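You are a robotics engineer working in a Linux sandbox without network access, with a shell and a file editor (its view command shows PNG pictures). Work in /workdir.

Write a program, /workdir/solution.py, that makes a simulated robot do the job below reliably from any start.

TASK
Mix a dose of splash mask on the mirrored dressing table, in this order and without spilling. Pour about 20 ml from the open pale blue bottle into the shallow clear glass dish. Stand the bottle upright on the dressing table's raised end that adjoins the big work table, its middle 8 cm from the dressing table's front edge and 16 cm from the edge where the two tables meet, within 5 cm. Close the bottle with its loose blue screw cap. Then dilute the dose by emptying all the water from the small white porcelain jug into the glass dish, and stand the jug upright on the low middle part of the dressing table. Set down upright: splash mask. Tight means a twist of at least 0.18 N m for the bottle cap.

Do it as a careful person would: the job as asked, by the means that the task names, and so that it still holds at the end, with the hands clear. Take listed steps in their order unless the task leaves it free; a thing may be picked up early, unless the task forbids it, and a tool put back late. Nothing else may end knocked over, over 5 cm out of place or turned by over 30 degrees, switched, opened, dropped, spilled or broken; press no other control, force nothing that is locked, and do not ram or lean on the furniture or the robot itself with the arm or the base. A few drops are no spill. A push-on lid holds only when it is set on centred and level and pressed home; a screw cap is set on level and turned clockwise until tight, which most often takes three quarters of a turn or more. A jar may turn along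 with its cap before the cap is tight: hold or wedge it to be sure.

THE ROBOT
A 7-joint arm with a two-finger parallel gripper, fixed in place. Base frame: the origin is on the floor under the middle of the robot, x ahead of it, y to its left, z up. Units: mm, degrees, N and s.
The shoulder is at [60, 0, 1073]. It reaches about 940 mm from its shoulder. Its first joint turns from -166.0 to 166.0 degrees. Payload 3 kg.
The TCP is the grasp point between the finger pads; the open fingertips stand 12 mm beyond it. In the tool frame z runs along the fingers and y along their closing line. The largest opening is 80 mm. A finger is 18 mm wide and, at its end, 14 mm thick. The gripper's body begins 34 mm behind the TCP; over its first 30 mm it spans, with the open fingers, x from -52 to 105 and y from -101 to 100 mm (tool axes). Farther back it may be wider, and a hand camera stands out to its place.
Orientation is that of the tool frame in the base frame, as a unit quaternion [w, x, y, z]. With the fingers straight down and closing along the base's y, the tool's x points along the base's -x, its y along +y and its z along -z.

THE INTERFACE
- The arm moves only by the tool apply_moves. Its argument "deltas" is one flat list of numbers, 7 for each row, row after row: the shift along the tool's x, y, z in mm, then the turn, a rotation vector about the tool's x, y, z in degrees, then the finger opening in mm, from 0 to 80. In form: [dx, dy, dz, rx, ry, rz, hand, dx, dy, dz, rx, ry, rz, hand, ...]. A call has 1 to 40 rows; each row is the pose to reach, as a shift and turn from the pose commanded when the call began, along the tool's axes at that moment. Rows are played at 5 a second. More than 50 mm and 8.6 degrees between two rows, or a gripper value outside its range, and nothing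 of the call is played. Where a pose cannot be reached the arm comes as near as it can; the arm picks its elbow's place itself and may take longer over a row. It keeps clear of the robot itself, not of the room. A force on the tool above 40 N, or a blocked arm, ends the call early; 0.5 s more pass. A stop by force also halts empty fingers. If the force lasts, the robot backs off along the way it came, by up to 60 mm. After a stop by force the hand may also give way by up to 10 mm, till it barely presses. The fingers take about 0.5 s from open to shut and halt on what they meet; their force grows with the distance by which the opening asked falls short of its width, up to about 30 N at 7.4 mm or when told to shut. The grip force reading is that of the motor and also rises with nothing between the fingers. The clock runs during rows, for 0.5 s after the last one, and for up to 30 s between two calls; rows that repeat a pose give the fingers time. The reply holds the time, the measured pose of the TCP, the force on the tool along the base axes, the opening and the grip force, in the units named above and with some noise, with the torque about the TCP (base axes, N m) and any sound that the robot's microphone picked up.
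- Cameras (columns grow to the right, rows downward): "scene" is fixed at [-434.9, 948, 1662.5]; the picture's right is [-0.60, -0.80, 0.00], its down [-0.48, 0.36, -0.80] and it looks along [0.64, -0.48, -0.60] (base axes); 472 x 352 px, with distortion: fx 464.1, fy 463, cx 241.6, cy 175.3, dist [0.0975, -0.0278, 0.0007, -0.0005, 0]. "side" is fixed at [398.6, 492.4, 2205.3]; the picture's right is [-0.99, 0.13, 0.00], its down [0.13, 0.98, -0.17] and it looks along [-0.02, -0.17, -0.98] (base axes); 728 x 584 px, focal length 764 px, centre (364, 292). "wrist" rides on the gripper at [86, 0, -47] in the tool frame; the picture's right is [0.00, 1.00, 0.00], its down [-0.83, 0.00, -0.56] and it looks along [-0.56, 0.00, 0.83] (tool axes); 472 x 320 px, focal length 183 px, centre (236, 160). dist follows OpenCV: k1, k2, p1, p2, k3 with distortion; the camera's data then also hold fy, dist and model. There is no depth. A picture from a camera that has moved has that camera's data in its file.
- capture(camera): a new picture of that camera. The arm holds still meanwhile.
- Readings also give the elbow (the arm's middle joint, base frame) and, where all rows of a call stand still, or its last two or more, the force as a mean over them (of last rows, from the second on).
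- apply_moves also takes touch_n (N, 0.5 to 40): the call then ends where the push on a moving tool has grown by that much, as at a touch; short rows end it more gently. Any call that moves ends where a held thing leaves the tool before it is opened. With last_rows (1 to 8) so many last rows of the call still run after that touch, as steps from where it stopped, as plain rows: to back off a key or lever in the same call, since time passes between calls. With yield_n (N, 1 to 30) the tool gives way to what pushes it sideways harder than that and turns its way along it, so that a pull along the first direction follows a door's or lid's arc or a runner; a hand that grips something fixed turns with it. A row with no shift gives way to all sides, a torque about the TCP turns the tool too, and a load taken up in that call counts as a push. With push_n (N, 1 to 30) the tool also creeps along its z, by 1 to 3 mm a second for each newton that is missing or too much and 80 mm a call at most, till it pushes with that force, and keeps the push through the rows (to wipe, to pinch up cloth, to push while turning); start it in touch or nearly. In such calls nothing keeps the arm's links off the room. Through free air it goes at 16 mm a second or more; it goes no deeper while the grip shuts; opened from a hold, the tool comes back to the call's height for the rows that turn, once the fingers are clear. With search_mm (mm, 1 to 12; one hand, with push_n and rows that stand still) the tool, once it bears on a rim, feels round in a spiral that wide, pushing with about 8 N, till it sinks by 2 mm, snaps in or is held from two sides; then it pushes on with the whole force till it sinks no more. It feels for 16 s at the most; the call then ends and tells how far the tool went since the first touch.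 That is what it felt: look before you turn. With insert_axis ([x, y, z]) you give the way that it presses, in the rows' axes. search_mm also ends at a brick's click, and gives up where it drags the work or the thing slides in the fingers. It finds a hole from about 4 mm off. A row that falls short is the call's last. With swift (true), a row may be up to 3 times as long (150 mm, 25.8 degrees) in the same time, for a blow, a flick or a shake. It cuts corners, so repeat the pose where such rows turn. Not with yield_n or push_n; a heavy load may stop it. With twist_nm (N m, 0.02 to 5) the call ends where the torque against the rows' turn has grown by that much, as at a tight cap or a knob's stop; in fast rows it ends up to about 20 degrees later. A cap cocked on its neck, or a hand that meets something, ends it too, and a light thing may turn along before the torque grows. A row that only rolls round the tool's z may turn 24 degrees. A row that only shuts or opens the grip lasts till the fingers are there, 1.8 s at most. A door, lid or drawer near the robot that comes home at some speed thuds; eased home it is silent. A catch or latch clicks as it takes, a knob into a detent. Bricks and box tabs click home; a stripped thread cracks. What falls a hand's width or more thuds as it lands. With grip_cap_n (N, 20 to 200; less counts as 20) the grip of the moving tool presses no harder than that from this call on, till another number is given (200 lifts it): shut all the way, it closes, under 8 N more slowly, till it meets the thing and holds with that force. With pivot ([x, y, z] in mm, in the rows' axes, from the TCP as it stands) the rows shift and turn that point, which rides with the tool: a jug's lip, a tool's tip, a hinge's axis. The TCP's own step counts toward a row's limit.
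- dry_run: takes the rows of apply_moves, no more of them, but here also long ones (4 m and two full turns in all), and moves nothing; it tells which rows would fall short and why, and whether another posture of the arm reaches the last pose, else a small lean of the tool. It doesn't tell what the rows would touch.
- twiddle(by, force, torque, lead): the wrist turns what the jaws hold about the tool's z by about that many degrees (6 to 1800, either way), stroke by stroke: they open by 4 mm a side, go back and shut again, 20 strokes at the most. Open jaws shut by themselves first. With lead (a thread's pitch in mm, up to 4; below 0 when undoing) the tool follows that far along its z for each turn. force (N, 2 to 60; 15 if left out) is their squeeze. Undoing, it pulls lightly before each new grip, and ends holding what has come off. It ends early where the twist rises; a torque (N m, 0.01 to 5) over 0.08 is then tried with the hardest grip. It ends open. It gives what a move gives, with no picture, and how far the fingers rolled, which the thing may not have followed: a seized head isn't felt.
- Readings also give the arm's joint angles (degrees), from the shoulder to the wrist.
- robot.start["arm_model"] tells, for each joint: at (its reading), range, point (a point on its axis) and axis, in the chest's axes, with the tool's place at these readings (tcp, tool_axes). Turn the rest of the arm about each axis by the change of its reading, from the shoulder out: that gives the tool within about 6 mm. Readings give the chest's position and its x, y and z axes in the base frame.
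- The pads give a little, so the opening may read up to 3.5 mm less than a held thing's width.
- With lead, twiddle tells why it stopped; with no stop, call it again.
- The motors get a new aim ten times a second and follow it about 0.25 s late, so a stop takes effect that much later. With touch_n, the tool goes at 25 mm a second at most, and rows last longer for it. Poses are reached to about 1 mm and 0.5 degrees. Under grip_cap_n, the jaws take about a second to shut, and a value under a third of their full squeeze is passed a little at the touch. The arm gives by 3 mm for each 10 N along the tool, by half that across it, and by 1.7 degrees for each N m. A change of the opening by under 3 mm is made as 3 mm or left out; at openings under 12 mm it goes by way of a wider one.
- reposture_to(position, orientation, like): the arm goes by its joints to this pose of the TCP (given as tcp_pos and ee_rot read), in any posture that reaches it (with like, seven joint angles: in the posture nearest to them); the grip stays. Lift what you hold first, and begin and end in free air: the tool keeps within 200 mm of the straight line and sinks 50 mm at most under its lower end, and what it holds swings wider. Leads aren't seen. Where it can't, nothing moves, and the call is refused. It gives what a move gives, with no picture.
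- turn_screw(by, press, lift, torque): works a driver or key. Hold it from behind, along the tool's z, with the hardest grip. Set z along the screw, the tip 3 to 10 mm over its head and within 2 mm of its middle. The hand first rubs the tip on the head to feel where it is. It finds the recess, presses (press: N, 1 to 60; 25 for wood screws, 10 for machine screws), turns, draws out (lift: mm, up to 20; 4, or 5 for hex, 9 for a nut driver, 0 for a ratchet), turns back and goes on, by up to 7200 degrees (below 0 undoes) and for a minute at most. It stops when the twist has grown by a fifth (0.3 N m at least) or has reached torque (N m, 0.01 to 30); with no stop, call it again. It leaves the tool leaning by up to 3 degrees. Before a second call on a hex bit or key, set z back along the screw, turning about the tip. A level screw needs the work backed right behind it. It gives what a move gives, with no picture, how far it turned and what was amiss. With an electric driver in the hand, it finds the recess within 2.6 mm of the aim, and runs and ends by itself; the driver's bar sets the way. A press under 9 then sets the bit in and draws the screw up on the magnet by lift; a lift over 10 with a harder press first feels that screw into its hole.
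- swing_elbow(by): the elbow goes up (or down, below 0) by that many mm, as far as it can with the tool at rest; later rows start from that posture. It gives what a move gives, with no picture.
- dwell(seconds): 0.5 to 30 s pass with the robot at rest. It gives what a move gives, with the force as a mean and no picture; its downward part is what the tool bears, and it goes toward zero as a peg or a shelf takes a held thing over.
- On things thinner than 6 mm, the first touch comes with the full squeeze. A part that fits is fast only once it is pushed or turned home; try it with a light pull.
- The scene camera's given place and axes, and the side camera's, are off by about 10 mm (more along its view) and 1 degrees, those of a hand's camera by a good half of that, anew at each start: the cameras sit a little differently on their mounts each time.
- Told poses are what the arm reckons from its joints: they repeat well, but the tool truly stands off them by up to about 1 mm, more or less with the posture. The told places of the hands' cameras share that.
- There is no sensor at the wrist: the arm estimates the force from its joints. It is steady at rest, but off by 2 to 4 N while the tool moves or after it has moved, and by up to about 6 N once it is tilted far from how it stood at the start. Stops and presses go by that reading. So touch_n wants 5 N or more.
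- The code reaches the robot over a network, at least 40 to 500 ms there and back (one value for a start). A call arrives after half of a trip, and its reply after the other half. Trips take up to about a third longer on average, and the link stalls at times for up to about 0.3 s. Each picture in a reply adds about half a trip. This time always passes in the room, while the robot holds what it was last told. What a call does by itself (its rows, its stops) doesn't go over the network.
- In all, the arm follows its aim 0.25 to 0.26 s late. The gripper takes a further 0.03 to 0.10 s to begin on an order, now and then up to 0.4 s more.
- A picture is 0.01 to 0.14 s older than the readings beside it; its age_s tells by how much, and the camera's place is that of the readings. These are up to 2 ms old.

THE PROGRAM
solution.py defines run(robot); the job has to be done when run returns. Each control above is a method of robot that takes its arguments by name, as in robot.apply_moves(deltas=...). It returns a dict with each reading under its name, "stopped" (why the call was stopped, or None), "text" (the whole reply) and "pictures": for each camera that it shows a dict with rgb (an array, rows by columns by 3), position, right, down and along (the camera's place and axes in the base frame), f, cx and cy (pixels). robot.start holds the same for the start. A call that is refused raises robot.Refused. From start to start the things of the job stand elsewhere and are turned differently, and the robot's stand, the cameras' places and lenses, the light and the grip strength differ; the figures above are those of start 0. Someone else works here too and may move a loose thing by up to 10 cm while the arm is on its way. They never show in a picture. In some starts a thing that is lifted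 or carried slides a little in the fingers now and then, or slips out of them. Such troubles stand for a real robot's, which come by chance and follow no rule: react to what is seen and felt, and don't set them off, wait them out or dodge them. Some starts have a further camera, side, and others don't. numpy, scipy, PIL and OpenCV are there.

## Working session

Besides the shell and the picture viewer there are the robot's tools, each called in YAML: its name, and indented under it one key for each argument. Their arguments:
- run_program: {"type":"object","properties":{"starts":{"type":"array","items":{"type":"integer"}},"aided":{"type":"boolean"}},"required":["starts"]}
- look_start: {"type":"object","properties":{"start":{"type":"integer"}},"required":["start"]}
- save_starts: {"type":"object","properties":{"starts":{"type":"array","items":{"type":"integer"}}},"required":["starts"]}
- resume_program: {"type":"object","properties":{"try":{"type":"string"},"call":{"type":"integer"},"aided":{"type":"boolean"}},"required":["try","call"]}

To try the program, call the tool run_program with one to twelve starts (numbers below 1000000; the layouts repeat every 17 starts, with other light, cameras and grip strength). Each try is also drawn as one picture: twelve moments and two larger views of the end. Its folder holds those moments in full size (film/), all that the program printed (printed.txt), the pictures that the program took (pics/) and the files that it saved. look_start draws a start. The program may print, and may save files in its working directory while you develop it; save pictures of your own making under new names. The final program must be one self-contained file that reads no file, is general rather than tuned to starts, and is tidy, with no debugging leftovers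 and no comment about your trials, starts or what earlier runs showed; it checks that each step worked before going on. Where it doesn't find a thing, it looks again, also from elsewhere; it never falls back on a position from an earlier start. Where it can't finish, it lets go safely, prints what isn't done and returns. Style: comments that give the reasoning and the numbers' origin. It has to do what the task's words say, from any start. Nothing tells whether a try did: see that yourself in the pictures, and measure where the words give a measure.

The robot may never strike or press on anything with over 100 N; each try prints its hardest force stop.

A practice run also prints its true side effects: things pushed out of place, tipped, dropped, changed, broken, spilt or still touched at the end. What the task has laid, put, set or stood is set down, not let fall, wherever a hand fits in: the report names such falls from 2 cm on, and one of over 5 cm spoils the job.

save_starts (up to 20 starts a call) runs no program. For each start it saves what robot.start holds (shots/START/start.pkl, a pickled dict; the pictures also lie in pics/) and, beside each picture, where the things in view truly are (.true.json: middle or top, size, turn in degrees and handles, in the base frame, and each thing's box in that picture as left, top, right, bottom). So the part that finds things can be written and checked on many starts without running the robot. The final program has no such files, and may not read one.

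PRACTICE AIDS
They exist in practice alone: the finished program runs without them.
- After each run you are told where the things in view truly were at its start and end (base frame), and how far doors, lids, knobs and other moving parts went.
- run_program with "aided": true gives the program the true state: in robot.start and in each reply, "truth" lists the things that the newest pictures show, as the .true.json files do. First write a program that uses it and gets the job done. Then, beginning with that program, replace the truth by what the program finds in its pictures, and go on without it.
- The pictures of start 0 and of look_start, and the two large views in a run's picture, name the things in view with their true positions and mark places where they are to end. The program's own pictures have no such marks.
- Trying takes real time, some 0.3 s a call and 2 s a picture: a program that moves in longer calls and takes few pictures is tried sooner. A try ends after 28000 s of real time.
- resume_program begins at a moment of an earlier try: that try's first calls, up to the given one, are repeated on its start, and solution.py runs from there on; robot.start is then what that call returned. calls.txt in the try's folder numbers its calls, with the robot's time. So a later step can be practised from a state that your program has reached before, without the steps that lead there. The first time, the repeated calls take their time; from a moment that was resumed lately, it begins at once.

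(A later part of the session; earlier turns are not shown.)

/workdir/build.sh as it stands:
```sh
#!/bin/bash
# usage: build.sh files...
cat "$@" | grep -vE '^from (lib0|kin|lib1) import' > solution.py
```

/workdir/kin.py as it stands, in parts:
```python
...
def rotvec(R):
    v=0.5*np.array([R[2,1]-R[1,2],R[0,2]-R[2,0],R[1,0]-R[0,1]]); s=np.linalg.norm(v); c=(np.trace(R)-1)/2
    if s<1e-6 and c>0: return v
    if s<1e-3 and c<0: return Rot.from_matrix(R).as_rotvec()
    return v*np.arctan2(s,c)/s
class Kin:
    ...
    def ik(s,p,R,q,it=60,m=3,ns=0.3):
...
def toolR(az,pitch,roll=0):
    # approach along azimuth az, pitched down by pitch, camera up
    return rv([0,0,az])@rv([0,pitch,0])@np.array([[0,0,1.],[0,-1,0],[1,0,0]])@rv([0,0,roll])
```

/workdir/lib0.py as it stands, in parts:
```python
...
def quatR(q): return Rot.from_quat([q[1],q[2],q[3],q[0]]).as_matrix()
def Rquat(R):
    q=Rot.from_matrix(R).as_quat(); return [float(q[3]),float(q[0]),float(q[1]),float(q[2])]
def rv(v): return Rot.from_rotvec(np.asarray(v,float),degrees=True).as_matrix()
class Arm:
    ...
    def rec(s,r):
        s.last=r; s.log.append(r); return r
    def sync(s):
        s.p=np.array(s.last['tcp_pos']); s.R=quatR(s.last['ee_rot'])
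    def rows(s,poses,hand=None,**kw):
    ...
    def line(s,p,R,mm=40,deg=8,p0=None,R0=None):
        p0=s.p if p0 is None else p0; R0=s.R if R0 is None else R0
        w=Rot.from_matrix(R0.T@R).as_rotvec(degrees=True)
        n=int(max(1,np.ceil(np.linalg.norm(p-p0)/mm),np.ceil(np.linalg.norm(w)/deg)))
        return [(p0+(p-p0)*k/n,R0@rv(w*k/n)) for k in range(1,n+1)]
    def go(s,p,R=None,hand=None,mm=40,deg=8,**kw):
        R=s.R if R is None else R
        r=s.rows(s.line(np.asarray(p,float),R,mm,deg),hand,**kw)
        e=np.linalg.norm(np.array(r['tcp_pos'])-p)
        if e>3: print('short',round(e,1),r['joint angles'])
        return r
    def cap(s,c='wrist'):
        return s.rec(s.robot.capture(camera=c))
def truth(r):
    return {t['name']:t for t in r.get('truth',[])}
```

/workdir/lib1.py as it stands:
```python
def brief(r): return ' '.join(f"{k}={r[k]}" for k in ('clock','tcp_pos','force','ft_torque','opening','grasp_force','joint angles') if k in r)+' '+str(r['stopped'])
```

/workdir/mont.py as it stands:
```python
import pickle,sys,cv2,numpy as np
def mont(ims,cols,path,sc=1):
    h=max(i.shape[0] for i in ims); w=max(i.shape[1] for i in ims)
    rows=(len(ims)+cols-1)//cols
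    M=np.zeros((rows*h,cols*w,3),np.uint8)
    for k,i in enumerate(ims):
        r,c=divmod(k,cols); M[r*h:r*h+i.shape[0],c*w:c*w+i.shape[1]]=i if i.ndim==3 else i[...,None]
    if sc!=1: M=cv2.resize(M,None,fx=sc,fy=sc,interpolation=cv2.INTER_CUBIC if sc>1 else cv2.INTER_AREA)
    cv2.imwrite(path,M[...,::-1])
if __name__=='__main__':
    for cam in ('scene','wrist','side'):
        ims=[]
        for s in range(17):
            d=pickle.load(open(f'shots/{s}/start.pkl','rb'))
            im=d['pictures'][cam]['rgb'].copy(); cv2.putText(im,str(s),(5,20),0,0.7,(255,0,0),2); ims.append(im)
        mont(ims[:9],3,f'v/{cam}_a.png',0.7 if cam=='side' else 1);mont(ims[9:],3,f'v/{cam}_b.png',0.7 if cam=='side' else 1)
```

resume_program:
  try: "runs/009_start4"
  call: 65
  aided: true

```text
start 4: the program ran to its end; ended at 214 s after 116 calls; force stops 1, the hardest at 40 N; side effects: none; picture: runs/010_start4/film.png
truly, at the start (base frame, mm): splash mask bottle middle [735.0, 230.0, 867.0], turned -150.0 degrees; crystal dish middle [632.0, 94.0, 770.0], turned -158.0 degrees; dressing table book end top [650.0, 300.0, 800.0], turned 180.0 degrees; small porcelain jug middle [629.0, -320.0, 795.0], turned -108.0 degrees; dressing table top top [760.0, -130.0, 754.0], turned 180.0 degrees; bottle cap middle [640.0, 350.0, 815.0], turned 180.0 degrees; bamboo stirrer middle [591.0, 510.0, 803.0], turned 3.0 degrees; mask brush middle [580.0, 565.0, 804.0], turned -4.0 degrees; jar lid middle [715.0, 490.0, 839.0], turned -90.0 degrees; clay mask jar middle [715.0, 490.0, 821.0], turned -90.0 degrees; jar lid middle [766.0, 268.0, 829.0], turned -90.0 degrees; small glass jar middle [766.0, 268.0, 816.0], turned -90.0 degrees
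truly, at the end (base frame, mm): splash mask bottle middle [735.0, 241.0, 867.0], turned -72.0 degrees; crystal dish middle [632.0, 94.0, 770.0], turned -158.0 degrees; dressing table book end top [650.0, 300.0, 800.0], turned 180.0 degrees; small porcelain jug middle [629.0, -320.0, 795.0], turned -108.0 degrees; dressing table top top [760.0, -130.0, 754.0], turned 180.0 degrees; bottle cap middle [735.0, 241.0, 932.0], turned -57.0 degrees; jar lid middle [767.0, 268.0, 829.0], turned -89.0 degrees; small glass jar middle [767.0, 268.0, 816.0], turned -89.0 degrees; book cover middle [888.0, 289.0, 886.0], turned to -0.0 degrees (shut 0.0, open 175.0); black hardback book middle [886.0, 289.0, 878.0], turned 180.0 degrees; green hardback book middle [886.0, 303.0, 852.0], turned -180.0 degrees; gold bead bracelet middle [859.0, 123.0, 839.0], turned -140.0 degrees; beige paperback book middle [887.0, 304.0, 825.0], turned 179.0 degrees; white paperback book middle [882.0, 306.0, 809.0], turned -179.0 degrees; pearl bracelet middle [859.0, 123.0, 805.0], turned -160.0 degrees; jewelry box top drawer middle [884.0, 100.0, 837.0], slid to 0.0 (shut 0.0, open 95.0)
truly, parts that move: book cover turns from 0 (shut) to 175 (open) degrees: -0 at the start, -0 to -0 on the way, -0 at the end; jewelry box top drawer slides from 0 (shut) to 95 (open) mm: 0 at the start, 0 to 0 on the way, 0 at the end
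0 tz 0.089 0.092 fz 0.5 [0.01, 0.15, -0.03, 0.23, -0.04, 0.01, 0.05, 0.22, 0.17, -0.02, 0.01, 0.13, 0.03, 0.23, 0.07, -0.02, 0.18, 0.15, 0.15, 0.08]
[736.1, 235.9, 1000.6] F[0.3, -0.2, 1.3] Tz0.08 q7 16.6 None
[736.3, 237.7, 935.7] F[-1.4, -0.6, 16.1] Tz0.11 q7 -174.5 None
held [736.0, 238.0, 867.0] 156.0 [737.0, 238.0, 932.0] 172.0 rel 16.0 0
16 tz 0.13 0.096 fz 16.0 [0.19, 0.21, 0.27, 0.02, 0.18, 0.15, 0.03, 0.37, 0.15, 0.17, 0.09, 0.07, 0.12, 0.09, 0.23, 0.06, 0.08, 0.15, -0.06, 0.17]
[737.2, 237.4, 935.3] F[1.8, 0.2, 15.5] Tz0.17 q7 17.4 None
after [737.0, 238.0, 867.0] -42.0 [736.0, 238.0, 932.0] -27.0 rel 15.0 0
short 4.7 [58.7, 53.9, -56.8, 81.5, 46.1, 69.1, 17.6]
short 9.4 [58.8, 49.8, -58.2, 79.0, 42.4, 74.4, 19.6]
short 9.7 [55.2, 46.5, -51.8, 78.8, 36.8, 72.6, -28.9]
short 9.2 [39.3, 37.4, -26.8, 80.0, 17.4, 67.2, -168.4]
short 8.6 [40.1, 41.7, -27.2, 83.3, 20.6, 60.6, -170.1]
[735.5, 238.3, 928.1] F[-4.1, -1.0, 24.0] Tz0.26 q7 -169.9 None
held [737.0, 238.0, 867.0] -42.0 [738.0, 239.0, 932.0] -27.0 rel 15.0 1
23 tz 0.243 0.106 fz 23.2 [0.12, 0.36, 0.26, 0.06, 0.31, 0.32, 0.41, 0.33, 0.14, 0.14, 0.3, 0.21, 0.31, 0.22, 0.04, 0.44, 0.28, 0.26, 0.18, 0.17]
[736.7, 237.7, 927.9] F[1.9, 0.6, 23.0] Tz0.17 q7 20.0 None
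after [735.0, 239.0, 867.0] 119.0 [735.0, 239.0, 932.0] 133.0 rel 14.0 0
short 6.8 [55.2, 50.5, -50.0, 82.2, 40.4, 65.9, 20.1]
short 12.9 [55.5, 46.3, -51.5, 79.7, 36.6, 71.7, 22.3]
short 13.0 [50.5, 42.6, -43.1, 79.9, 29.6, 69.6, -25.7]
short 13.7 [35.3, 36.1, -20.9, 81.2, 13.7, 65.6, -166.8]
short 12.6 [34.2, 39.9, -18.9, 84.2, 14.4, 58.9, -167.0]
[734.7, 239.7, 919.7] F[-3.2, -2.5, 30.1] Tz0.25 q7 -166.7 None
held [736.0, 240.0, 867.0] 119.0 [737.0, 240.0, 932.0] 134.0 rel 15.0 0
STOP stopped in row 3: the force on the tool passed its limit at 40 N (the readings are from after the stop); the commanded pose is now the measured one
30 tz 0.27 0.081 fz 28.3 [0.19, 0.38, 0.24, 0.26, 0.21, 0.3, 0.23, 0.26, 0.27, 0.44, 0.22, 0.2, 0.4, 0.23, 0.28, 0.35, 0.37, 0.18, 0.32, 0.1]
[738.2, 238.4, 912.9] F[3.5, -3.8, 28.8] Tz0.1 q7 21.9 None
after [736.0, 240.0, 867.0] -72.0 [735.0, 239.0, 932.0] -57.0 rel 15.0 0
short 8.9 [51.9, 49.1, -44.0, 82.9, 35.7, 61.9, 22.1]
short 17.8 [52.2, 44.7, -45.0, 81.7, 32.9, 66.8, 23.4]
end [735.0, 241.0, 867.0] -72.0 [735.0, 241.0, 932.0] -57.0 rel 15.0 0
```

```bash
cd /workdir; cat > e6.py <<'E'
def run(robot):
    a=Arm.__new__(Arm); a.robot=robot; a.log=[]; a.hand=50; a.last=robot.dwell(seconds=0.5); a.sync()
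    def down(az): return rv([0,0,az])@np.diag([-1.,1,-1])
    def st(tag):
        r=a.cap(); t=truth(r); b,c=t['splash mask bottle'],t['bottle cap']; print(tag,b['centre'],b['yaw'],c['centre'],c['yaw'],'rel',(c['yaw']-b['yaw'])%360,b['tilt']); return c['centre']
    def b2(r): return f"{r['tcp_pos']} F{r['force']} Tz{r['ft_torque'][2]} q7 {r['joint angles'][6]} {str(r['stopped'])[:40]}"
    def rel(rows,**kw): return a.rec(robot.apply_moves(deltas=[float(x) for r in rows for x in r],**kw))
    def gauge(hand,**kw):
        out=[]
        for tw in (0.05,0.1,0.14,0.18,0.22,0.26,0.3):
            rel([[0,0,0,0,0,-2,hand]]*2,**kw)
            r=rel([[0,0,0,0,0,2*k,hand] for k in range(1,13)],twist_nm=tw,**kw); out.append((tw,str(r['stopped'])[11:17] if r['stopped'] else '-',r['ft_torque'][2]))
        print(out); return r
    c=[736,237]
    for push in (0,16,23,30):
        a.go([c[0],c[1],1000]); a.sync(); a.go(a.p,down(30)); a.go(a.p,down(179)); a.sync()
        if push:
            a.go([c[0],c[1],938]); a.rows([(a.p,a.R)],hand=0)
            r=a.rows([(a.p,a.R)]*8,push_n=push); print(b2(r)); st('held')
            print(b2(gauge(0,push_n=push)))
            c=st('after'); rel([[0,0,-0.3*push,0,0,0,0]]); rel([[0,0,0,0,0,0,50]]); a.hand=50; a.sync()
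        else: gauge(50); a.sync()
    a.go(a.p+[0,0,60]); st('end')
    pickle.dump(a.log,open('log.pkl','wb'))
E
./build.sh lib0.py kin.py lib1.py e6.py
```

```text
(no output)
```

resume_program:
  try: "runs/009_start4"
  call: 65
  aided: true

```text
start 4: the program ran to its end; ended at 225 s after 92 calls; force stops 0; side effects: splash bottle/cap is still touched; picture: runs/011_start4/film.png
truly, at the start (base frame, mm): splash mask bottle middle [735.0, 230.0, 867.0], turned -150.0 degrees; crystal dish middle [632.0, 94.0, 770.0], turned -158.0 degrees; dressing table book end top [650.0, 300.0, 800.0], turned 180.0 degrees; small porcelain jug middle [629.0, -320.0, 795.0], turned -108.0 degrees; dressing table top top [760.0, -130.0, 754.0], turned 180.0 degrees; bottle cap middle [640.0, 350.0, 815.0], turned 180.0 degrees; bamboo stirrer middle [591.0, 510.0, 803.0], turned 3.0 degrees; mask brush middle [580.0, 565.0, 804.0], turned -4.0 degrees; jar lid middle [715.0, 490.0, 839.0], turned -90.0 degrees; clay mask jar middle [715.0, 490.0, 821.0], turned -90.0 degrees; jar lid middle [766.0, 268.0, 829.0], turned -90.0 degrees; small glass jar middle [766.0, 268.0, 816.0], turned -90.0 degrees
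truly, at the end (base frame, mm): splash mask bottle middle [790.0, 250.0, 936.0], turned 34.0 degrees; crystal dish middle [632.0, 94.0, 770.0], turned -158.0 degrees; dressing table book end top [650.0, 300.0, 800.0], turned 180.0 degrees; small porcelain jug middle [629.0, -320.0, 795.0], turned -108.0 degrees; dressing table top top [760.0, -130.0, 754.0], turned 180.0 degrees; bottle cap middle [791.0, 252.0, 1001.0], turned 43.0 degrees; book cover middle [888.0, 289.0, 886.0], turned to -0.0 degrees (shut 0.0, open 175.0); black hardback book middle [886.0, 289.0, 878.0], turned 180.0 degrees; jar lid middle [786.0, 295.0, 829.0], turned -73.0 degrees; green hardback book middle [886.0, 303.0, 852.0], turned -180.0 degrees; small glass jar middle [786.0, 295.0, 816.0], turned -73.0 degrees; beige paperback book middle [887.0, 304.0, 825.0], turned 179.0 degrees; gold bead bracelet middle [859.0, 123.0, 839.0], turned -140.0 degrees; white paperback book middle [882.0, 306.0, 809.0], turned -179.0 degrees; purple stone middle [892.0, 67.0, 888.0], turned -156.0 degrees; jewelry box top drawer middle [884.0, 100.0, 837.0], slid to 0.0 (shut 0.0, open 95.0)
truly, parts that move: book cover turns from 0 (shut) to 175 (open) degrees: -0 at the start, -0 to -0 on the way, -0 at the end; jewelry box top drawer slides from 0 (shut) to 95 (open) mm: 0 at the start, 0 to 0 on the way, 0 at the end
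[(0.05, 'row 2:', 0.05), (0.1, 'row 3:', 0.12), (0.14, 'row 6:', 0.17), (0.18, 'row 4:', 0.16), (0.22, 'row 4:', 0.22), (0.26, '-', -0.09), (0.3, 'row 6:', 0.22)]
[736.1, 236.9, 937.5] F[-1.5, -1.0, 15.2] Tz-0.04 q7 -172.6 None
held [736.0, 237.0, 867.0] 156.0 [736.0, 237.0, 932.0] 172.0 rel 16.0 0
[(0.05, 'row 2:', 0.21), (0.1, 'row 4:', 0.23), (0.14, 'row 11', 0.27), (0.18, '-', 0.09), (0.22, 'row 3:', 0.14), (0.26, '-', 0.15), (0.3, '-', 0.2)]
[744.1, 236.7, 936.5] F[-0.5, -1.7, 15.2] Tz0.2 q7 -90.9 None
after [744.0, 236.0, 867.0] 74.0 [744.0, 236.0, 932.0] 88.0 rel 14.0 0
short 4.9 [48.5, 41.4, -40.7, 79.7, 27.3, 67.2, -88.9]
[745.7, 236.7, 938.1] F[-1.5, -1.2, 21.7] Tz0.16 q7 -169.6 None
held [745.0, 237.0, 867.0] 74.0 [746.0, 237.0, 932.0] 88.0 rel 14.0 0
[(0.05, 'row 3:', 0.03), (0.1, 'row 2:', 0.19), (0.14, 'row 10', 0.27), (0.18, 'row 3:', 0.07), (0.22, 'row 12', 0.24), (0.26, '-', 0.11), (0.3, '-', 0.13)]
[759.1, 240.5, 928.9] F[0.9, 0.0, 22.8] Tz0.13 q7 -93.0 None
after [759.0, 241.0, 867.0] 7.0 [759.0, 241.0, 932.0] 20.0 rel 13.0 0
short 8.9 [42.3, 41.6, -32.6, 76.2, 22.2, 65.8, -91.0]
[760.4, 241.2, 929.6] F[-3.7, -1.5, 30.3] Tz0.4 q7 -166.6 None
held [760.0, 241.0, 867.0] 87.0 [760.0, 241.0, 932.0] 100.0 rel 13.0 0
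[(0.05, 'row 2:', 0.02), (0.1, 'row 2:', 0.24), (0.14, 'row 3:', 0.38), (0.18, 'row 12', 0.12), (0.22, 'row 7:', 0.22), (0.26, 'row 9:', 0.27), (0.3, 'row 11', 0.21)]
[781.1, 245.8, 929.2] F[-0.4, 0.8, 6.3] Tz0.21 q7 -109.9 stopped in row 11: the torque grew by th
after [782.0, 246.0, 867.0] 34.0 [781.0, 246.0, 932.0] 43.0 rel 9.0 0
end [790.0, 250.0, 936.0] 34.0 [791.0, 252.0, 1001.0] 43.0 rel 9.0 2
```

```bash
cd /workdir; cat > e6.py <<'E'
def run(robot):
    a=Arm.__new__(Arm); a.robot=robot; a.log=[]; a.hand=50; a.last=robot.dwell(seconds=0.5); a.sync()
    def down(az): return rv([0,0,az])@np.diag([-1.,1,-1])
    def st(tag):
        r=a.cap(); t=truth(r); b,c=t['splash mask bottle'],t['bottle cap']; print(tag,b['centre'],b['yaw'],c['centre'],c['yaw'],'rel',(c['yaw']-b['yaw'])%360,b['tilt']); return c['centre']
    def press(F):
        for k in range(8):
            f=a.last['force'][2] if 'force' in a.last else 0
            if f>F-1.5: break
            a.rows([(a.p-[0,0,min(3,0.25*(F-f))],a.R)])
    def turn(tag,n=30,step=2):
        D=[]
        for k in range(n):
            r=a.rows([(a.p,a.R@rv([0,0,step]))])
            D.append([r['ft_torque'][2],np.degrees(rotvec(quatR(r['ee_rot']).T@a.R))[2],r['force'][2],r['tcp_pos'][2]])
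        D=np.array(D); print(tag,'tz,lag,fz,z',D[5:].mean(0).round(3),D[5:].std(0).round(3),D[-1,3],'lag',D[:8,1].round(2))
    c=[736,237]
    a.go([c[0],c[1],1000]); a.go(a.p,down(30)); a.go(a.p,down(150))
    a.go([c[0],c[1],938]); turn('free'); a.go(a.p,down(150))
    a.rows([(a.p,a.R)],hand=0); st('held'); a.rec(robot.dwell(seconds=0.5)); press(17); turn('grip17'); c=st('after')
    a.go([a.p[0],a.p[1],938]); a.rows([(a.p,a.R)],hand=50)
    for F,h in ((20,18),(33,18)):
        a.go([c[0],c[1],970]); a.go(a.p,down(150),hand=h); a.go([c[0],c[1],960]); press(F); turn('tip%d'%F); c=st('after')
    a.go(a.p+[0,0,60]); st('end')
    pickle.dump(a.log,open('log.pkl','wb'))
E
./build.sh lib0.py kin.py lib1.py e6.py
```

```text
(no output)
```

resume_program:
  try: "runs/009_start4"
  call: 65
  aided: true

```text
start 4: the program ran to its end; ended at 217 s after 161 calls; force stops 0; side effects: none; picture: runs/012_start4/film.png
truly, at the start (base frame, mm): splash mask bottle middle [735.0, 230.0, 867.0], turned -150.0 degrees; crystal dish middle [632.0, 94.0, 770.0], turned -158.0 degrees; dressing table book end top [650.0, 300.0, 800.0], turned 180.0 degrees; small porcelain jug middle [629.0, -320.0, 795.0], turned -108.0 degrees; dressing table top top [760.0, -130.0, 754.0], turned 180.0 degrees; bottle cap middle [640.0, 350.0, 815.0], turned 180.0 degrees; bamboo stirrer middle [591.0, 510.0, 803.0], turned 3.0 degrees; mask brush middle [580.0, 565.0, 804.0], turned -4.0 degrees; jar lid middle [715.0, 490.0, 839.0], turned -90.0 degrees; clay mask jar middle [715.0, 490.0, 821.0], turned -90.0 degrees; jar lid middle [766.0, 268.0, 829.0], turned -90.0 degrees; small glass jar middle [766.0, 268.0, 816.0], turned -90.0 degrees
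truly, at the end (base frame, mm): splash mask bottle middle [737.0, 244.0, 867.0], turned 26.0 degrees; crystal dish middle [632.0, 94.0, 770.0], turned -158.0 degrees; dressing table book end top [650.0, 300.0, 800.0], turned 180.0 degrees; small porcelain jug middle [629.0, -320.0, 795.0], turned -108.0 degrees; dressing table top top [760.0, -130.0, 754.0], turned 180.0 degrees; bottle cap middle [737.0, 244.0, 932.0], turned 35.0 degrees; jar lid middle [768.0, 269.0, 829.0], turned -87.0 degrees; small glass jar middle [768.0, 269.0, 816.0], turned -87.0 degrees; book cover middle [888.0, 289.0, 886.0], turned to -0.0 degrees (shut 0.0, open 175.0); black hardback book middle [886.0, 289.0, 878.0], turned 180.0 degrees; green hardback book middle [886.0, 303.0, 852.0], turned -180.0 degrees; gold bead bracelet middle [859.0, 123.0, 839.0], turned -140.0 degrees; beige paperback book middle [887.0, 304.0, 825.0], turned 179.0 degrees; white paperback book middle [882.0, 306.0, 809.0], turned -179.0 degrees; pearl bracelet middle [859.0, 123.0, 805.0], turned -160.0 degrees; purple stone middle [892.0, 67.0, 888.0], turned -156.0 degrees
truly, parts that move: book cover turns from 0 (shut) to 175 (open) degrees: -0 at the start, -0 to -0 on the way, -0 at the end; jewelry box top drawer slides from 0 (shut) to 95 (open) mm: 0 at the start, 0 to 0 on the way, 0 at the end
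free tz,lag,fz,z [ 1.26000e-01 -8.20000e-02  2.88000e-01  9.38672e+02] [0.103 0.128 0.445 0.115] 938.5 lag [-0.05 -0.08 -0.   -0.07 -0.13  0.06  0.06  0.1 ]
held [736.0, 237.0, 867.0] 156.0 [736.0, 237.0, 932.0] 172.0 rel 16.0 0
grip17 tz,lag,fz,z [ 9.20000e-02 -1.50000e-02  1.37320e+01  9.38088e+02] [0.071 0.126 0.479 0.148] 938.0 lag [-0.05  0.03 -0.   -0.07 -0.13  0.06 -0.05 -0.05]
after [737.0, 237.0, 867.0] 98.0 [737.0, 237.0, 932.0] 113.0 rel 15.0 0
tip20 tz,lag,fz,z [2.15000e-01 3.00000e-03 1.99880e+01 9.59344e+02] [0.075 0.109 0.778 0.07 ] 959.4 lag [-0.05  0.03 -0.11 -0.03  0.12  0.06  0.1  -0.05]
after [736.0, 241.0, 867.0] 58.0 [736.0, 241.0, 932.0] 72.0 rel 14.0 0
tip33 tz,lag,fz,z [2.86000e-01 1.78000e-01 2.92400e+01 9.59144e+02] [0.089 0.091 0.522 0.075] 958.9 lag [0.09 0.06 0.11 0.08 0.38 0.06 0.1  0.1 ]
after [738.0, 244.0, 867.0] 27.0 [738.0, 244.0, 932.0] 35.0 rel 8.0 0
end [737.0, 244.0, 867.0] 26.0 [737.0, 244.0, 932.0] 35.0 rel 9.0 0
```

```bash
cd /workdir; cat > e7.py <<'E'
def run(robot):
    a=Arm.__new__(Arm); a.robot=robot; a.log=[]; a.hand=50; a.last=robot.dwell(seconds=0.5); a.sync()
    K=Kin(robot.start)
    def down(az): return rv([0,0,az])@np.diag([-1.,1,-1])
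    def st(tag):
        r=a.cap(); t=truth(r); b,c=t['splash mask bottle'],t['bottle cap']; print(tag,b['centre'],b['yaw'],c['centre'],c['yaw'],'rel',(c['yaw']-b['yaw'])%360,b['tilt']); return c['centre']
    c=[736,237]
    a.go([c[0],c[1],1000]); a.go(a.p,down(30))
    a.go([c[0],c[1],944]); a.rows([(a.p,a.R)],hand=0); out=[]
    for k in range(8):
        r=a.rows([(a.p-[0,0,2],a.R)]); out.append((r['tcp_pos'][2],r['force'][2]))
        if r['force'][2]>33: break
    print('axial',out); r=a.rec(robot.dwell(seconds=3)); print(r['tcp_pos'],r['force'])
    a.go([c[0],c[1],r['tcp_pos'][2]]); a.rows([(a.p,a.R)],hand=80); a.go([650,237,1040]); c=st('x')
    az=-25; R=toolR(az,10); f=rv([0,0,az])@[1,0,0]; s=rv([0,0,az])@[0,1,0]
    g=np.array([c[0],c[1],850.]); p=g-f*90+[0,0,190]
    q,e=K.ik(p,R,[40,40,-20,105,-110,45,-26])
    a.rec(robot.reposture_to(position=list(p),orientation=Rquat(R),like=list(q))); a.p,a.R=p,R
    a.go(g-f*90); a.go(g); a.rows([(a.p,a.R)],hand=0); a.go(g+[0,0,10]); g=np.array([650,260,850.]); a.go(g+[0,0,10])
    for dz in (3,-1.5,-3.0):
        a.go(g+[0,0,dz]); m=[]
        for sg in (1,-1,1,-1):
            F=[]
            for k in range(6):
                r=a.rows([(a.p+sg*s*2,a.R)]); F.append([np.dot(r['force'],s),r['force'][2],np.dot(a.p-r['tcp_pos'],s)])
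            m.append(np.mean(F[2:],0))
        print(dz,np.round(m,2).tolist())
    a.go(g); a.rows([(a.p,a.R)],hand=80); a.go(g-f*90); st('end')
    pickle.dump(a.log,open('log.pkl','wb'))
E
./build.sh lib0.py kin.py lib1.py e7.py
```

```text
(no output)
```

resume_program:
  try: "runs/009_start4"
  call: 65
  aided: true

```text
start 4: the program ran to its end; ended at 170 s after 103 calls; force stops 0; side effects: none; picture: runs/013_start4/film.png
truly, at the start (base frame, mm): splash mask bottle middle [735.0, 230.0, 867.0], turned -150.0 degrees; crystal dish middle [632.0, 94.0, 770.0], turned -158.0 degrees; dressing table book end top [650.0, 300.0, 800.0], turned 180.0 degrees; small porcelain jug middle [629.0, -320.0, 795.0], turned -108.0 degrees; dressing table top top [760.0, -130.0, 754.0], turned 180.0 degrees; bottle cap middle [640.0, 350.0, 815.0], turned 180.0 degrees; bamboo stirrer middle [591.0, 510.0, 803.0], turned 3.0 degrees; mask brush middle [580.0, 565.0, 804.0], turned -4.0 degrees; jar lid middle [715.0, 490.0, 839.0], turned -90.0 degrees; clay mask jar middle [715.0, 490.0, 821.0], turned -90.0 degrees; jar lid middle [766.0, 268.0, 829.0], turned -90.0 degrees; small glass jar middle [766.0, 268.0, 816.0], turned -90.0 degrees
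truly, at the end (base frame, mm): splash mask bottle middle [650.0, 260.0, 867.0], turned 156.0 degrees; crystal dish middle [632.0, 94.0, 770.0], turned -158.0 degrees; dressing table book end top [650.0, 300.0, 800.0], turned 180.0 degrees; small porcelain jug middle [629.0, -320.0, 795.0], turned -108.0 degrees; dressing table top top [760.0, -130.0, 754.0], turned 180.0 degrees; bottle cap middle [650.0, 260.0, 932.0], turned 172.0 degrees; jar lid middle [766.0, 268.0, 829.0], turned -90.0 degrees; small glass jar middle [766.0, 268.0, 816.0], turned -90.0 degrees; dressing table top left drawer middle [707.0, 297.0, 689.0], slid to 0.0 (shut 0.0, open 273.0); bamboo stirrer middle [591.0, 510.0, 803.0], turned 3.0 degrees; jar lid middle [715.0, 490.0, 839.0], turned -90.0 degrees; clay mask jar middle [715.0, 490.0, 821.0], turned -90.0 degrees; mask brush middle [580.0, 565.0, 804.0], turned -4.0 degrees; jar lid middle [749.0, 60.0, 774.0], turned -90.0 degrees; black jar middle [749.0, 60.0, 766.0], turned -90.0 degrees; white paperback book middle [882.0, 306.0, 809.0], turned -179.0 degrees
truly, parts that move: book cover turns from 0 (shut) to 175 (open) degrees: -0 at the start, -0 to -0 on the way, -0 at the end; jewelry box top drawer slides from 0 (shut) to 95 (open) mm: 0 at the start, 0 to 0 on the way, 0 at the end; dressing table top left drawer slides from 0 (shut) to 273 (open) mm: 0 at the start, 0 to 0 on the way, 0 at the end
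axial [(944.6, 4.6), (944.6, 8.0), (944.6, 11.8), (944.6, 15.2), (944.5, 18.3), (944.7, 22.8), (944.6, 25.4), (944.3, 28.6)]
[738.1, 236.9, 944.3] [-2.2, -0.2, 28.3]
x [735.0, 237.0, 867.0] 156.0 [735.0, 237.0, 932.0] 172.0 rel 16.0 0
3 [[1.03, -1.02, -0.02], [1.6, -1.3, -0.16], [1.11, -0.62, -0.26], [1.51, -0.92, -0.02]]
-1.5 [[-0.77, 5.95, 0.27], [3.06, 5.78, -1.7], [-0.53, 6.15, 0.12], [3.4, 5.75, -1.69]]
short 3.7 [52.6, 39.7, -16.5, 114.5, -104.9, 61.0, -22.8]
-3.0 [[-1.08, 8.65, 0.55], [3.53, 8.7, -1.88], [-0.52, 9.22, 0.7], [4.4, 8.27, -1.87]]
end [650.0, 260.0, 867.0] 156.0 [650.0, 260.0, 932.0] 172.0 rel 16.0 0
```

```bash
cd /workdir; tail -1 runs/013*/calls.txt; cat > e8.py <<'E'
def run(robot):
    a=Arm.__new__(Arm); a.robot=robot; a.log=[]; a.hand=80; a.last=robot.dwell(seconds=0.5); a.sync()
    K=Kin(robot.start)
    def down(az): return rv([0,0,az])@np.diag([-1.,1,-1])
    def st(tag):
        r=a.cap(); t=truth(r); b,c=t['splash mask bottle'],t['bottle cap']; print(tag,b['centre'],b['yaw'],c['centre'],c['yaw'],'rel',(c['yaw']-b['yaw'])%360,b['tilt']); return c['centre']
    def b2(r): return f"{r['tcp_pos']} F{r['force']} T{r['ft_torque']} q7 {r['joint angles'][6]} {str(r['stopped'])[:40]}"
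    def press(F):
        r=a.rows([(a.p,a.R)]*2)
        for k in range(10):
            f=r['force'][2]
            if f>F-0.7: break
            r=a.rows([(a.p-[0,0,min(8,0.5*(F-f))],a.R)]*3)
        print('pressed',b2(r))
    c=[650,260]
    a.go(a.p+[0,0,180],hand=50)
    p=np.array([650,260,1030.]); R=down(100); q,e=K.ik(p,R,[20,20,0,110,0,50,-80])
    a.rec(robot.reposture_to(position=list(p),orientation=Rquat(R),like=list(q))); a.p,a.R=p,R
    a.go([c[0],c[1],940]); a.rows([(a.p,a.R)],hand=0); st('held')
    for F in (20,25,29,33,36,38):
        press(F); r=a.rows(a.line(a.p,a.R@rv([0,0,20]),deg=4)); print(b2(r)); st(F)
    a.go([c[0],c[1],r['tcp_pos'][2]]); a.rows([(a.p,a.R)],hand=50)
    a.go(a.p+[0,0,60]); st('end')
    pickle.dump(a.log,open('log.pkl','wb'))
E
./build.sh lib0.py kin.py lib1.py e8.py
```

```text
168 170.0 s capture
```

resume_program:
  try: "runs/013_start4"
  call: 168
  aided: true

```text
start 4: the program ran to its end; ended at 221 s after 44 calls; force stops 1, the hardest at 40 N; side effects: none; picture: runs/014_start4/film.png
truly, at the start (base frame, mm): splash mask bottle middle [735.0, 230.0, 867.0], turned -150.0 degrees; crystal dish middle [632.0, 94.0, 770.0], turned -158.0 degrees; dressing table book end top [650.0, 300.0, 800.0], turned 180.0 degrees; small porcelain jug middle [629.0, -320.0, 795.0], turned -108.0 degrees; dressing table top top [760.0, -130.0, 754.0], turned 180.0 degrees; bottle cap middle [640.0, 350.0, 815.0], turned 180.0 degrees; bamboo stirrer middle [591.0, 510.0, 803.0], turned 3.0 degrees; mask brush middle [580.0, 565.0, 804.0], turned -4.0 degrees; jar lid middle [715.0, 490.0, 839.0], turned -90.0 degrees; clay mask jar middle [715.0, 490.0, 821.0], turned -90.0 degrees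; jar lid middle [766.0, 268.0, 829.0], turned -90.0 degrees; small glass jar middle [766.0, 268.0, 816.0], turned -90.0 degrees
truly, at the end (base frame, mm): splash mask bottle middle [645.0, 252.0, 867.0], turned 59.0 degrees; crystal dish middle [632.0, 94.0, 770.0], turned -158.0 degrees; dressing table book end top [650.0, 300.0, 800.0], turned 180.0 degrees; small porcelain jug middle [629.0, -320.0, 795.0], turned -108.0 degrees; dressing table top top [760.0, -130.0, 754.0], turned 180.0 degrees; bottle cap middle [645.0, 252.0, 932.0], turned 63.0 degrees; jar lid middle [766.0, 268.0, 829.0], turned -90.0 degrees; small glass jar middle [766.0, 268.0, 816.0], turned -90.0 degrees; book cover middle [888.0, 289.0, 886.0], turned to -0.0 degrees (shut 0.0, open 175.0); black hardback book middle [886.0, 289.0, 878.0], turned 180.0 degrees; green hardback book middle [886.0, 303.0, 852.0], turned -180.0 degrees; jar lid middle [715.0, 490.0, 839.0], turned -90.0 degrees; beige paperback book middle [887.0, 304.0, 825.0], turned 179.0 degrees; gold bead bracelet middle [859.0, 123.0, 839.0], turned -140.0 degrees; clay mask jar middle [715.0, 490.0, 821.0], turned -90.0 degrees; white paperback book middle [882.0, 306.0, 809.0], turned -179.0 degrees
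truly, parts that move: book cover turns from 0 (shut) to 175 (open) degrees: -0 at the start, -0 to -0 on the way, -0 at the end; jewelry box top drawer slides from 0 (shut) to 95 (open) mm: 0 at the start, 0 to 0 on the way, 0 at the end; dressing table top left drawer slides from 0 (shut) to 273 (open) mm: 0 at the start, 0 to 0 on the way, 0 at the end
held [650.0, 260.0, 867.0] 156.0 [650.0, 260.0, 932.0] 172.0 rel 16.0 0
pressed [651.2, 260.5, 940.4] F[-3.3, -0.9, 19.9] T[-0.1, 0.35, 0.15] q7 -75.6 None
[652.3, 260.9, 940.4] F[1.4, -1.6, 19.1] T[-0.05, 0.3, 0.21] q7 -56.6 None
20 [653.0, 260.0, 867.0] 138.0 [652.0, 261.0, 932.0] 152.0 rel 14.0 0
pressed [652.6, 261.0, 939.2] F[0.2, -1.1, 25.6] T[0.0, 0.48, 0.25] q7 -56.6 None
[652.5, 261.1, 937.0] F[0.3, 0.4, 20.9] T[0.0, 0.37, 0.52] q7 -38.1 None
25 [652.0, 261.0, 867.0] 126.0 [652.0, 261.0, 932.0] 139.0 rel 13.0 0
pressed [652.6, 261.5, 936.4] F[0.2, -0.5, 28.6] T[-0.02, 0.42, 0.48] q7 -37.8 None
[652.5, 261.4, 933.8] F[0.7, -1.4, 23.6] T[-0.22, 0.28, 0.33] q7 -19.2 None
29 [652.0, 261.0, 867.0] 110.0 [652.0, 261.0, 932.0] 122.0 rel 12.0 0
pressed [653.1, 261.8, 929.7] F[-1.7, -0.5, 32.8] T[-0.19, 0.24, 0.17] q7 -19.2 None
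[653.7, 261.3, 929.6] F[0.2, 0.7, 31.0] T[-0.23, 0.44, 0.31] q7 -0.7 None
33 [653.0, 261.0, 867.0] 94.0 [653.0, 261.0, 932.0] 102.0 rel 8.0 0
pressed [653.9, 261.7, 929.6] F[-1.4, -0.9, 36.9] T[-0.39, 0.46, 0.11] q7 -0.2 None
[654.2, 261.0, 929.5] F[0.3, -2.8, 36.4] T[-0.28, 0.35, 0.21] q7 18.4 None
36 [653.0, 261.0, 867.0] 77.0 [653.0, 261.0, 932.0] 82.0 rel 5.0 0
pressed [654.3, 261.1, 929.5] F[-0.6, -2.4, 38.0] T[-0.2, 0.35, 0.1] q7 18.6 None
STOP stopped in row 5: the force on the tool passed its limit at 40 N (the readings are from after the stop); the commanded pose is now the measured one
[655.9, 260.6, 929.7] F[0.2, -0.1, 4.8] T[0.11, 0.31, 0.15] q7 37.1 stopped in row 5: the force on the tool 
38 [655.0, 261.0, 867.0] 58.0 [655.0, 261.0, 932.0] 62.0 rel 4.0 0
end [645.0, 252.0, 867.0] 59.0 [645.0, 252.0, 932.0] 63.0 rel 4.0 0
```

```bash
cd /workdir; python3 - <<'E'
s=open('e8.py').read()
i=s.index("    for F in (20"); j=s.index("    a.go([c[0],c[1],r['tcp_pos'][2]])")
s=s[:i]+'''    a.go([c[0],c[1],944])
    r=a.rec(robot.turn_screw(by=40,press=50,lift=0,torque=1.0)); print(r['text']); a.sync(); st('ts')
'''+s[j:].replace("a.go([c[0],c[1],r['tcp_pos'][2]]); ","")
open('e9.py','w').write(s)
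E
./build.sh lib0.py kin.py lib1.py e9.py
```

```text
(no output)
```

resume_program:
  try: "runs/013_start4"
  call: 168
  aided: true

```text
start 4: the program ran to its end; ended at 245 s after 12 calls; force stops 0; side effects: none; picture: runs/015_start4/film.png
truly, at the start (base frame, mm): splash mask bottle middle [735.0, 230.0, 867.0], turned -150.0 degrees; crystal dish middle [632.0, 94.0, 770.0], turned -158.0 degrees; dressing table book end top [650.0, 300.0, 800.0], turned 180.0 degrees; small porcelain jug middle [629.0, -320.0, 795.0], turned -108.0 degrees; dressing table top top [760.0, -130.0, 754.0], turned 180.0 degrees; bottle cap middle [640.0, 350.0, 815.0], turned 180.0 degrees; bamboo stirrer middle [591.0, 510.0, 803.0], turned 3.0 degrees; mask brush middle [580.0, 565.0, 804.0], turned -4.0 degrees; jar lid middle [715.0, 490.0, 839.0], turned -90.0 degrees; clay mask jar middle [715.0, 490.0, 821.0], turned -90.0 degrees; jar lid middle [766.0, 268.0, 829.0], turned -90.0 degrees; small glass jar middle [766.0, 268.0, 816.0], turned -90.0 degrees
truly, at the end (base frame, mm): splash mask bottle middle [656.0, 257.0, 867.0], turned 138.0 degrees; crystal dish middle [632.0, 94.0, 770.0], turned -158.0 degrees; dressing table book end top [650.0, 300.0, 800.0], turned 180.0 degrees; small porcelain jug middle [629.0, -320.0, 795.0], turned -108.0 degrees; dressing table top top [760.0, -130.0, 754.0], turned 180.0 degrees; bottle cap middle [656.0, 257.0, 932.0], turned 154.0 degrees; jar lid middle [766.0, 268.0, 829.0], turned -90.0 degrees; small glass jar middle [766.0, 268.0, 816.0], turned -90.0 degrees; book cover middle [888.0, 289.0, 886.0], turned to -0.0 degrees (shut 0.0, open 175.0); black hardback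 book middle [886.0, 289.0, 878.0], turned 180.0 degrees; jar lid middle [715.0, 490.0, 839.0], turned -90.0 degrees; green hardback book middle [886.0, 303.0, 852.0], turned -180.0 degrees; clay mask jar middle [715.0, 490.0, 821.0], turned -90.0 degrees; gold bead bracelet middle [859.0, 123.0, 839.0], turned -140.0 degrees; beige paperback book middle [887.0, 304.0, 825.0], turned 179.0 degrees; white paperback book middle [882.0, 306.0, 809.0], turned -179.0 degrees
truly, parts that move: dressing table top left drawer slides from 0 (shut) to 273 (open) mm: 0 at the start, 0 to 0 on the way, 0 at the end; book cover turns from 0 (shut) to 175 (open) degrees: -0 at the start, -0 to -0 on the way, -0 at the end
held [650.0, 260.0, 867.0] 156.0 [650.0, 260.0, 932.0] 172.0 rel 16.0 0
clock: 242.2
tcp_pos: [639.7, 259.7, 941.7]
ee_rot: [0.043, -0.652, 0.756, -0.041]
force: [1.5, 0.3, -0.7]
mean force: [0.33, 0.12, 3.42]
ft_torque: [0.1, 0.37, 0.11]
opening: 25.0
grasp_force: 21.3
joint angles: [20.5, 20.8, 4.4, 112.2, -7.0, 41.2, -52.0]
elbow: [235.1, 72.0, 1339.2]
chest position: [-0.0, 0.1, 1073.1]
chest axes: [[1.0, 0.0, 0.0], [0.0, 1.0, 0.0], [0.0, 0.0, 1.0]]
stops so far: 1, the hardest at 40 N
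turned: 0.0
stopped: the bit has found no recess
ts [648.0, 258.0, 869.0] 138.0 [641.0, 259.0, 934.0] 154.0 rel 16.0 7
end [656.0, 257.0, 867.0] 138.0 [656.0, 257.0, 932.0] 154.0 rel 16.0 0
```

```bash
cd /workdir; python3 - <<'E'
import pickle
log=pickle.load(open('runs/014_start4/log.pkl','rb'))
print([(r['tcp_pos'][2],r['opening']) for r in log if 'opening' in r][3:])
E
cat > cal.py <<'E'
import numpy as np,cv2,pickle,time
from scipy.optimize import least_squares
from scipy.spatial.transform import Rotation as Rot
class View:
    def __init__(s,pic):
        s.rgb=pic['rgb']; s.f=pic['f']; s.c=np.array([pic['cx'],pic['cy']])-0.5
        M=np.array([pic['right'],pic['down'],pic['along']]).T; u,_,v=np.linalg.svd(M)
        s.R0=u@v; s.p0=np.array(pic['position'],float); s.fix(np.zeros(6))
    def fix(s,x):
        s.p=s.p0+s.R0@x[:3]; s.R=s.R0@Rot.from_rotvec(x[3:],degrees=True).as_matrix(); return s
    def px(s,P):
        q=(np.asarray(P,float)-s.p)@s.R
        return q[...,:2]/np.maximum(q[...,2:],1e-3)*s.f+s.c
    def ray(s,uv):
        uv=np.asarray(uv,float); d=np.concatenate([(uv-s.c)/s.f,np.ones(uv.shape[:-1]+(1,))],-1)@s.R.T
        return d/np.linalg.norm(d,axis=-1,keepdims=True)
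    def onz(s,uv,z):
        d=s.ray(uv); return s.p+d*((z-s.p[2])/d[...,2:])
def feats(v):
    g=cv2.cvtColor(v.rgb,cv2.COLOR_RGB2GRAY); m=np.full(g.shape,255,np.uint8); m[215:]=0; m[215:,175:297]=255
    k,d=cv2.SIFT_create(contrastThreshold=0.02,enable_precise_upscale=True).detectAndCompute(g,m)
    d=np.sqrt(d/d.sum(1,keepdims=True))
    return np.array([x.pt for x in k]),d
def calibrate(V,verbose=False):
    F=[feats(v) for v in V]; pairs=[]
    def epi(a,b,ua,ub):
        ra,rb=a.ray(ua),b.ray(ub); t=b.p-a.p; t/=np.linalg.norm(t)
        na,nb=np.cross(t,ra),np.cross(t,rb)
        return a.f*(na*rb).sum(1)/np.sqrt((na**2).sum(1)+(nb**2).sum(1)+1e-6)
    for i in range(len(V)):
        for j in range(i):
            if np.linalg.norm(V[i].p-V[j].p)<30: continue
            m=[a for a,b in cv2.BFMatcher().knnMatch(F[i][1],F[j][1],k=2) if a.distance<0.75*b.distance]
            if len(m)<8: continue
            ua=F[i][0][[a.queryIdx for a in m]]; ub=F[j][0][[a.trainIdx for a in m]]
            ok=np.abs(epi(V[i],V[j],ua,ub))<10
            if ok.sum()>=8: pairs.append((V[i],V[j],ua[ok],ub[ok]))
    def res(x):
        for v in V: v.fix(x)
        return np.concatenate([epi(*p) for p in pairs]+[x/[5,5,5,.5,.5,.5]*0.5])
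    x=np.zeros(6)
    for sc in (3,1,0.4): r=least_squares(res,x,loss='cauchy',f_scale=sc); x=r.x
    e=res(x)
    if verbose: print(len(pairs),len(e),'med',np.median(abs(e)).round(3),'x',x.round(2),'sd',(0.3*np.sqrt(np.diag(np.linalg.inv(r.jac.T@r.jac)))).round(2))
    return x
def views(run):
    log=pickle.load(open(f'runs/{run}/log.pkl','rb'))
    return [View(r['pictures']['wrist']) for r in log if 'wrist' in r.get('pictures',{})]
if __name__=='__main__':
    V=views('004_start4'); t=time.time(); x=calibrate(V,True); print(time.time()-t)
    calibrate(V[::2],True); calibrate(V[1::2],True)
    calibrate(V+views('005_start4')[:3]+views('008_start4')[:8],True)
E
python3 cal.py
```

```text
[(940.5, 25.0), (940.5, 25.0), (940.4, 25.0), (940.3, 25.0), (940.4, 25.0), (940.4, 25.0), (940.3, 25.0), (940.2, 25.0), (940.2, 25.0), (939.6, 25.0), (939.5, 25.0), (939.2, 25.0), (937.0, 24.8), (937.0, 24.8), (936.8, 24.8), (936.4, 24.8), (933.8, 24.8), (933.7, 24.8), (931.8, 24.8), (929.7, 24.6), (929.7, 24.6), (929.6, 24.6), (929.6, 24.6), (929.6, 24.8), (929.5, 24.8), (929.5, 24.8), (929.5, 24.8), (929.5, 24.8), (929.7, 24.8), (930.0, 24.8), (929.9, 49.8), (989.3, 49.8)]
37 723 med 0.287 x [ 1.07  1.03 -2.66  0.75  0.15  0.02] sd [0.67 0.69 0.81 0.05 0.05 0.03]
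1.2850995063781738
7 105 med 0.312 x [-0.3  -0.56 -1.68  0.64  0.41  0.04] sd [2.42 2.23 1.74 0.23 0.11 0.08]
7 182 med 0.269 x [ 1.07 -1.07 -4.77  0.72  0.13  0.05] sd [2.68 2.92 3.38 0.12 0.09 0.09]
88 1773 med 0.343 x [ 0.34  1.04 -1.63  0.76  0.23  0.03] sd [0.11 0.1  0.31 0.02 0.02 0.02]
```

```bash
cd /workdir; cat > ov.py <<'E'
from cal import *
from mont import mont
def crop(v,P,rad,sc,draw):
    c=v.px(P); r=rad*v.f/((np.asarray(P)-v.p)@v.R[:,2]); k=sc/(2*r)
    A=np.array([[k,0,sc/2-k*c[0]],[0,k,sc/2-k*c[1]]]); im=cv2.warpAffine(v.rgb,A,(sc,sc),flags=cv2.INTER_CUBIC)
    for pts,col in draw:
        u=v.px(pts)*k+A[:,2]
        for p in u: cv2.circle(im,(int(p[0]*16),int(p[1]*16)),12,col,-1,cv2.LINE_AA,4)
    return im
def ring(c,z,r,n=40):
    a=np.linspace(0,2*np.pi,n,endpoint=False); return np.c_[c[0]+r*np.cos(a),c[1]+r*np.sin(a),np.full(n,z)]
def frontal(v,c,z0,z1,w,k=5,az=None):
    # picture laid on the upright plane through the axis
    d=np.array(c)-v.p[:2]; d/=np.linalg.norm(d); s=np.array([d[1],-d[0]]) if az is None else np.array([np.cos(np.radians(az)),np.sin(np.radians(az))])
    U,Z=np.meshgrid(np.arange(-w,w,1/k),np.arange(z1,z0,-1/k))
    P=np.dstack([c[0]+U*s[0],c[1]+U*s[1],Z]); u=v.px(P).astype(np.float32)
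    im=cv2.remap(v.rgb,u[...,0],u[...,1],cv2.INTER_CUBIC)
    for x in range(-w,w,10):
        for z in range(0,z1-z0,10): cv2.circle(im,((x+w)*k,(z1-z0-z)*k),1,(255,0,0),-1)
    return im
if __name__=='__main__':
    X=np.array([0.34,1.04,-1.63,0.76,0.23,0.03])
    V=[v.fix(X) for v in views('004_start4')]
    j=(629,-320)
    prof=[(0,22),(5,23),(25,29),(40,24),(50,16),(60,12),(70,14),(82,20)]
    D=[(ring(j,754+z,r,24),(255,0,0)) for z,r in (prof[-1],prof[2],prof[0])]
    ims=[crop(v,[*j,795],62,500,D) for v in (V[8],V[9],V[10])]+[frontal(v,j,744,844,50) for v in (V[10],V[11],V[12])]
    mont(ims,3,'v/a.png')
E
python3 ov.py
```

```text
(no output)
```

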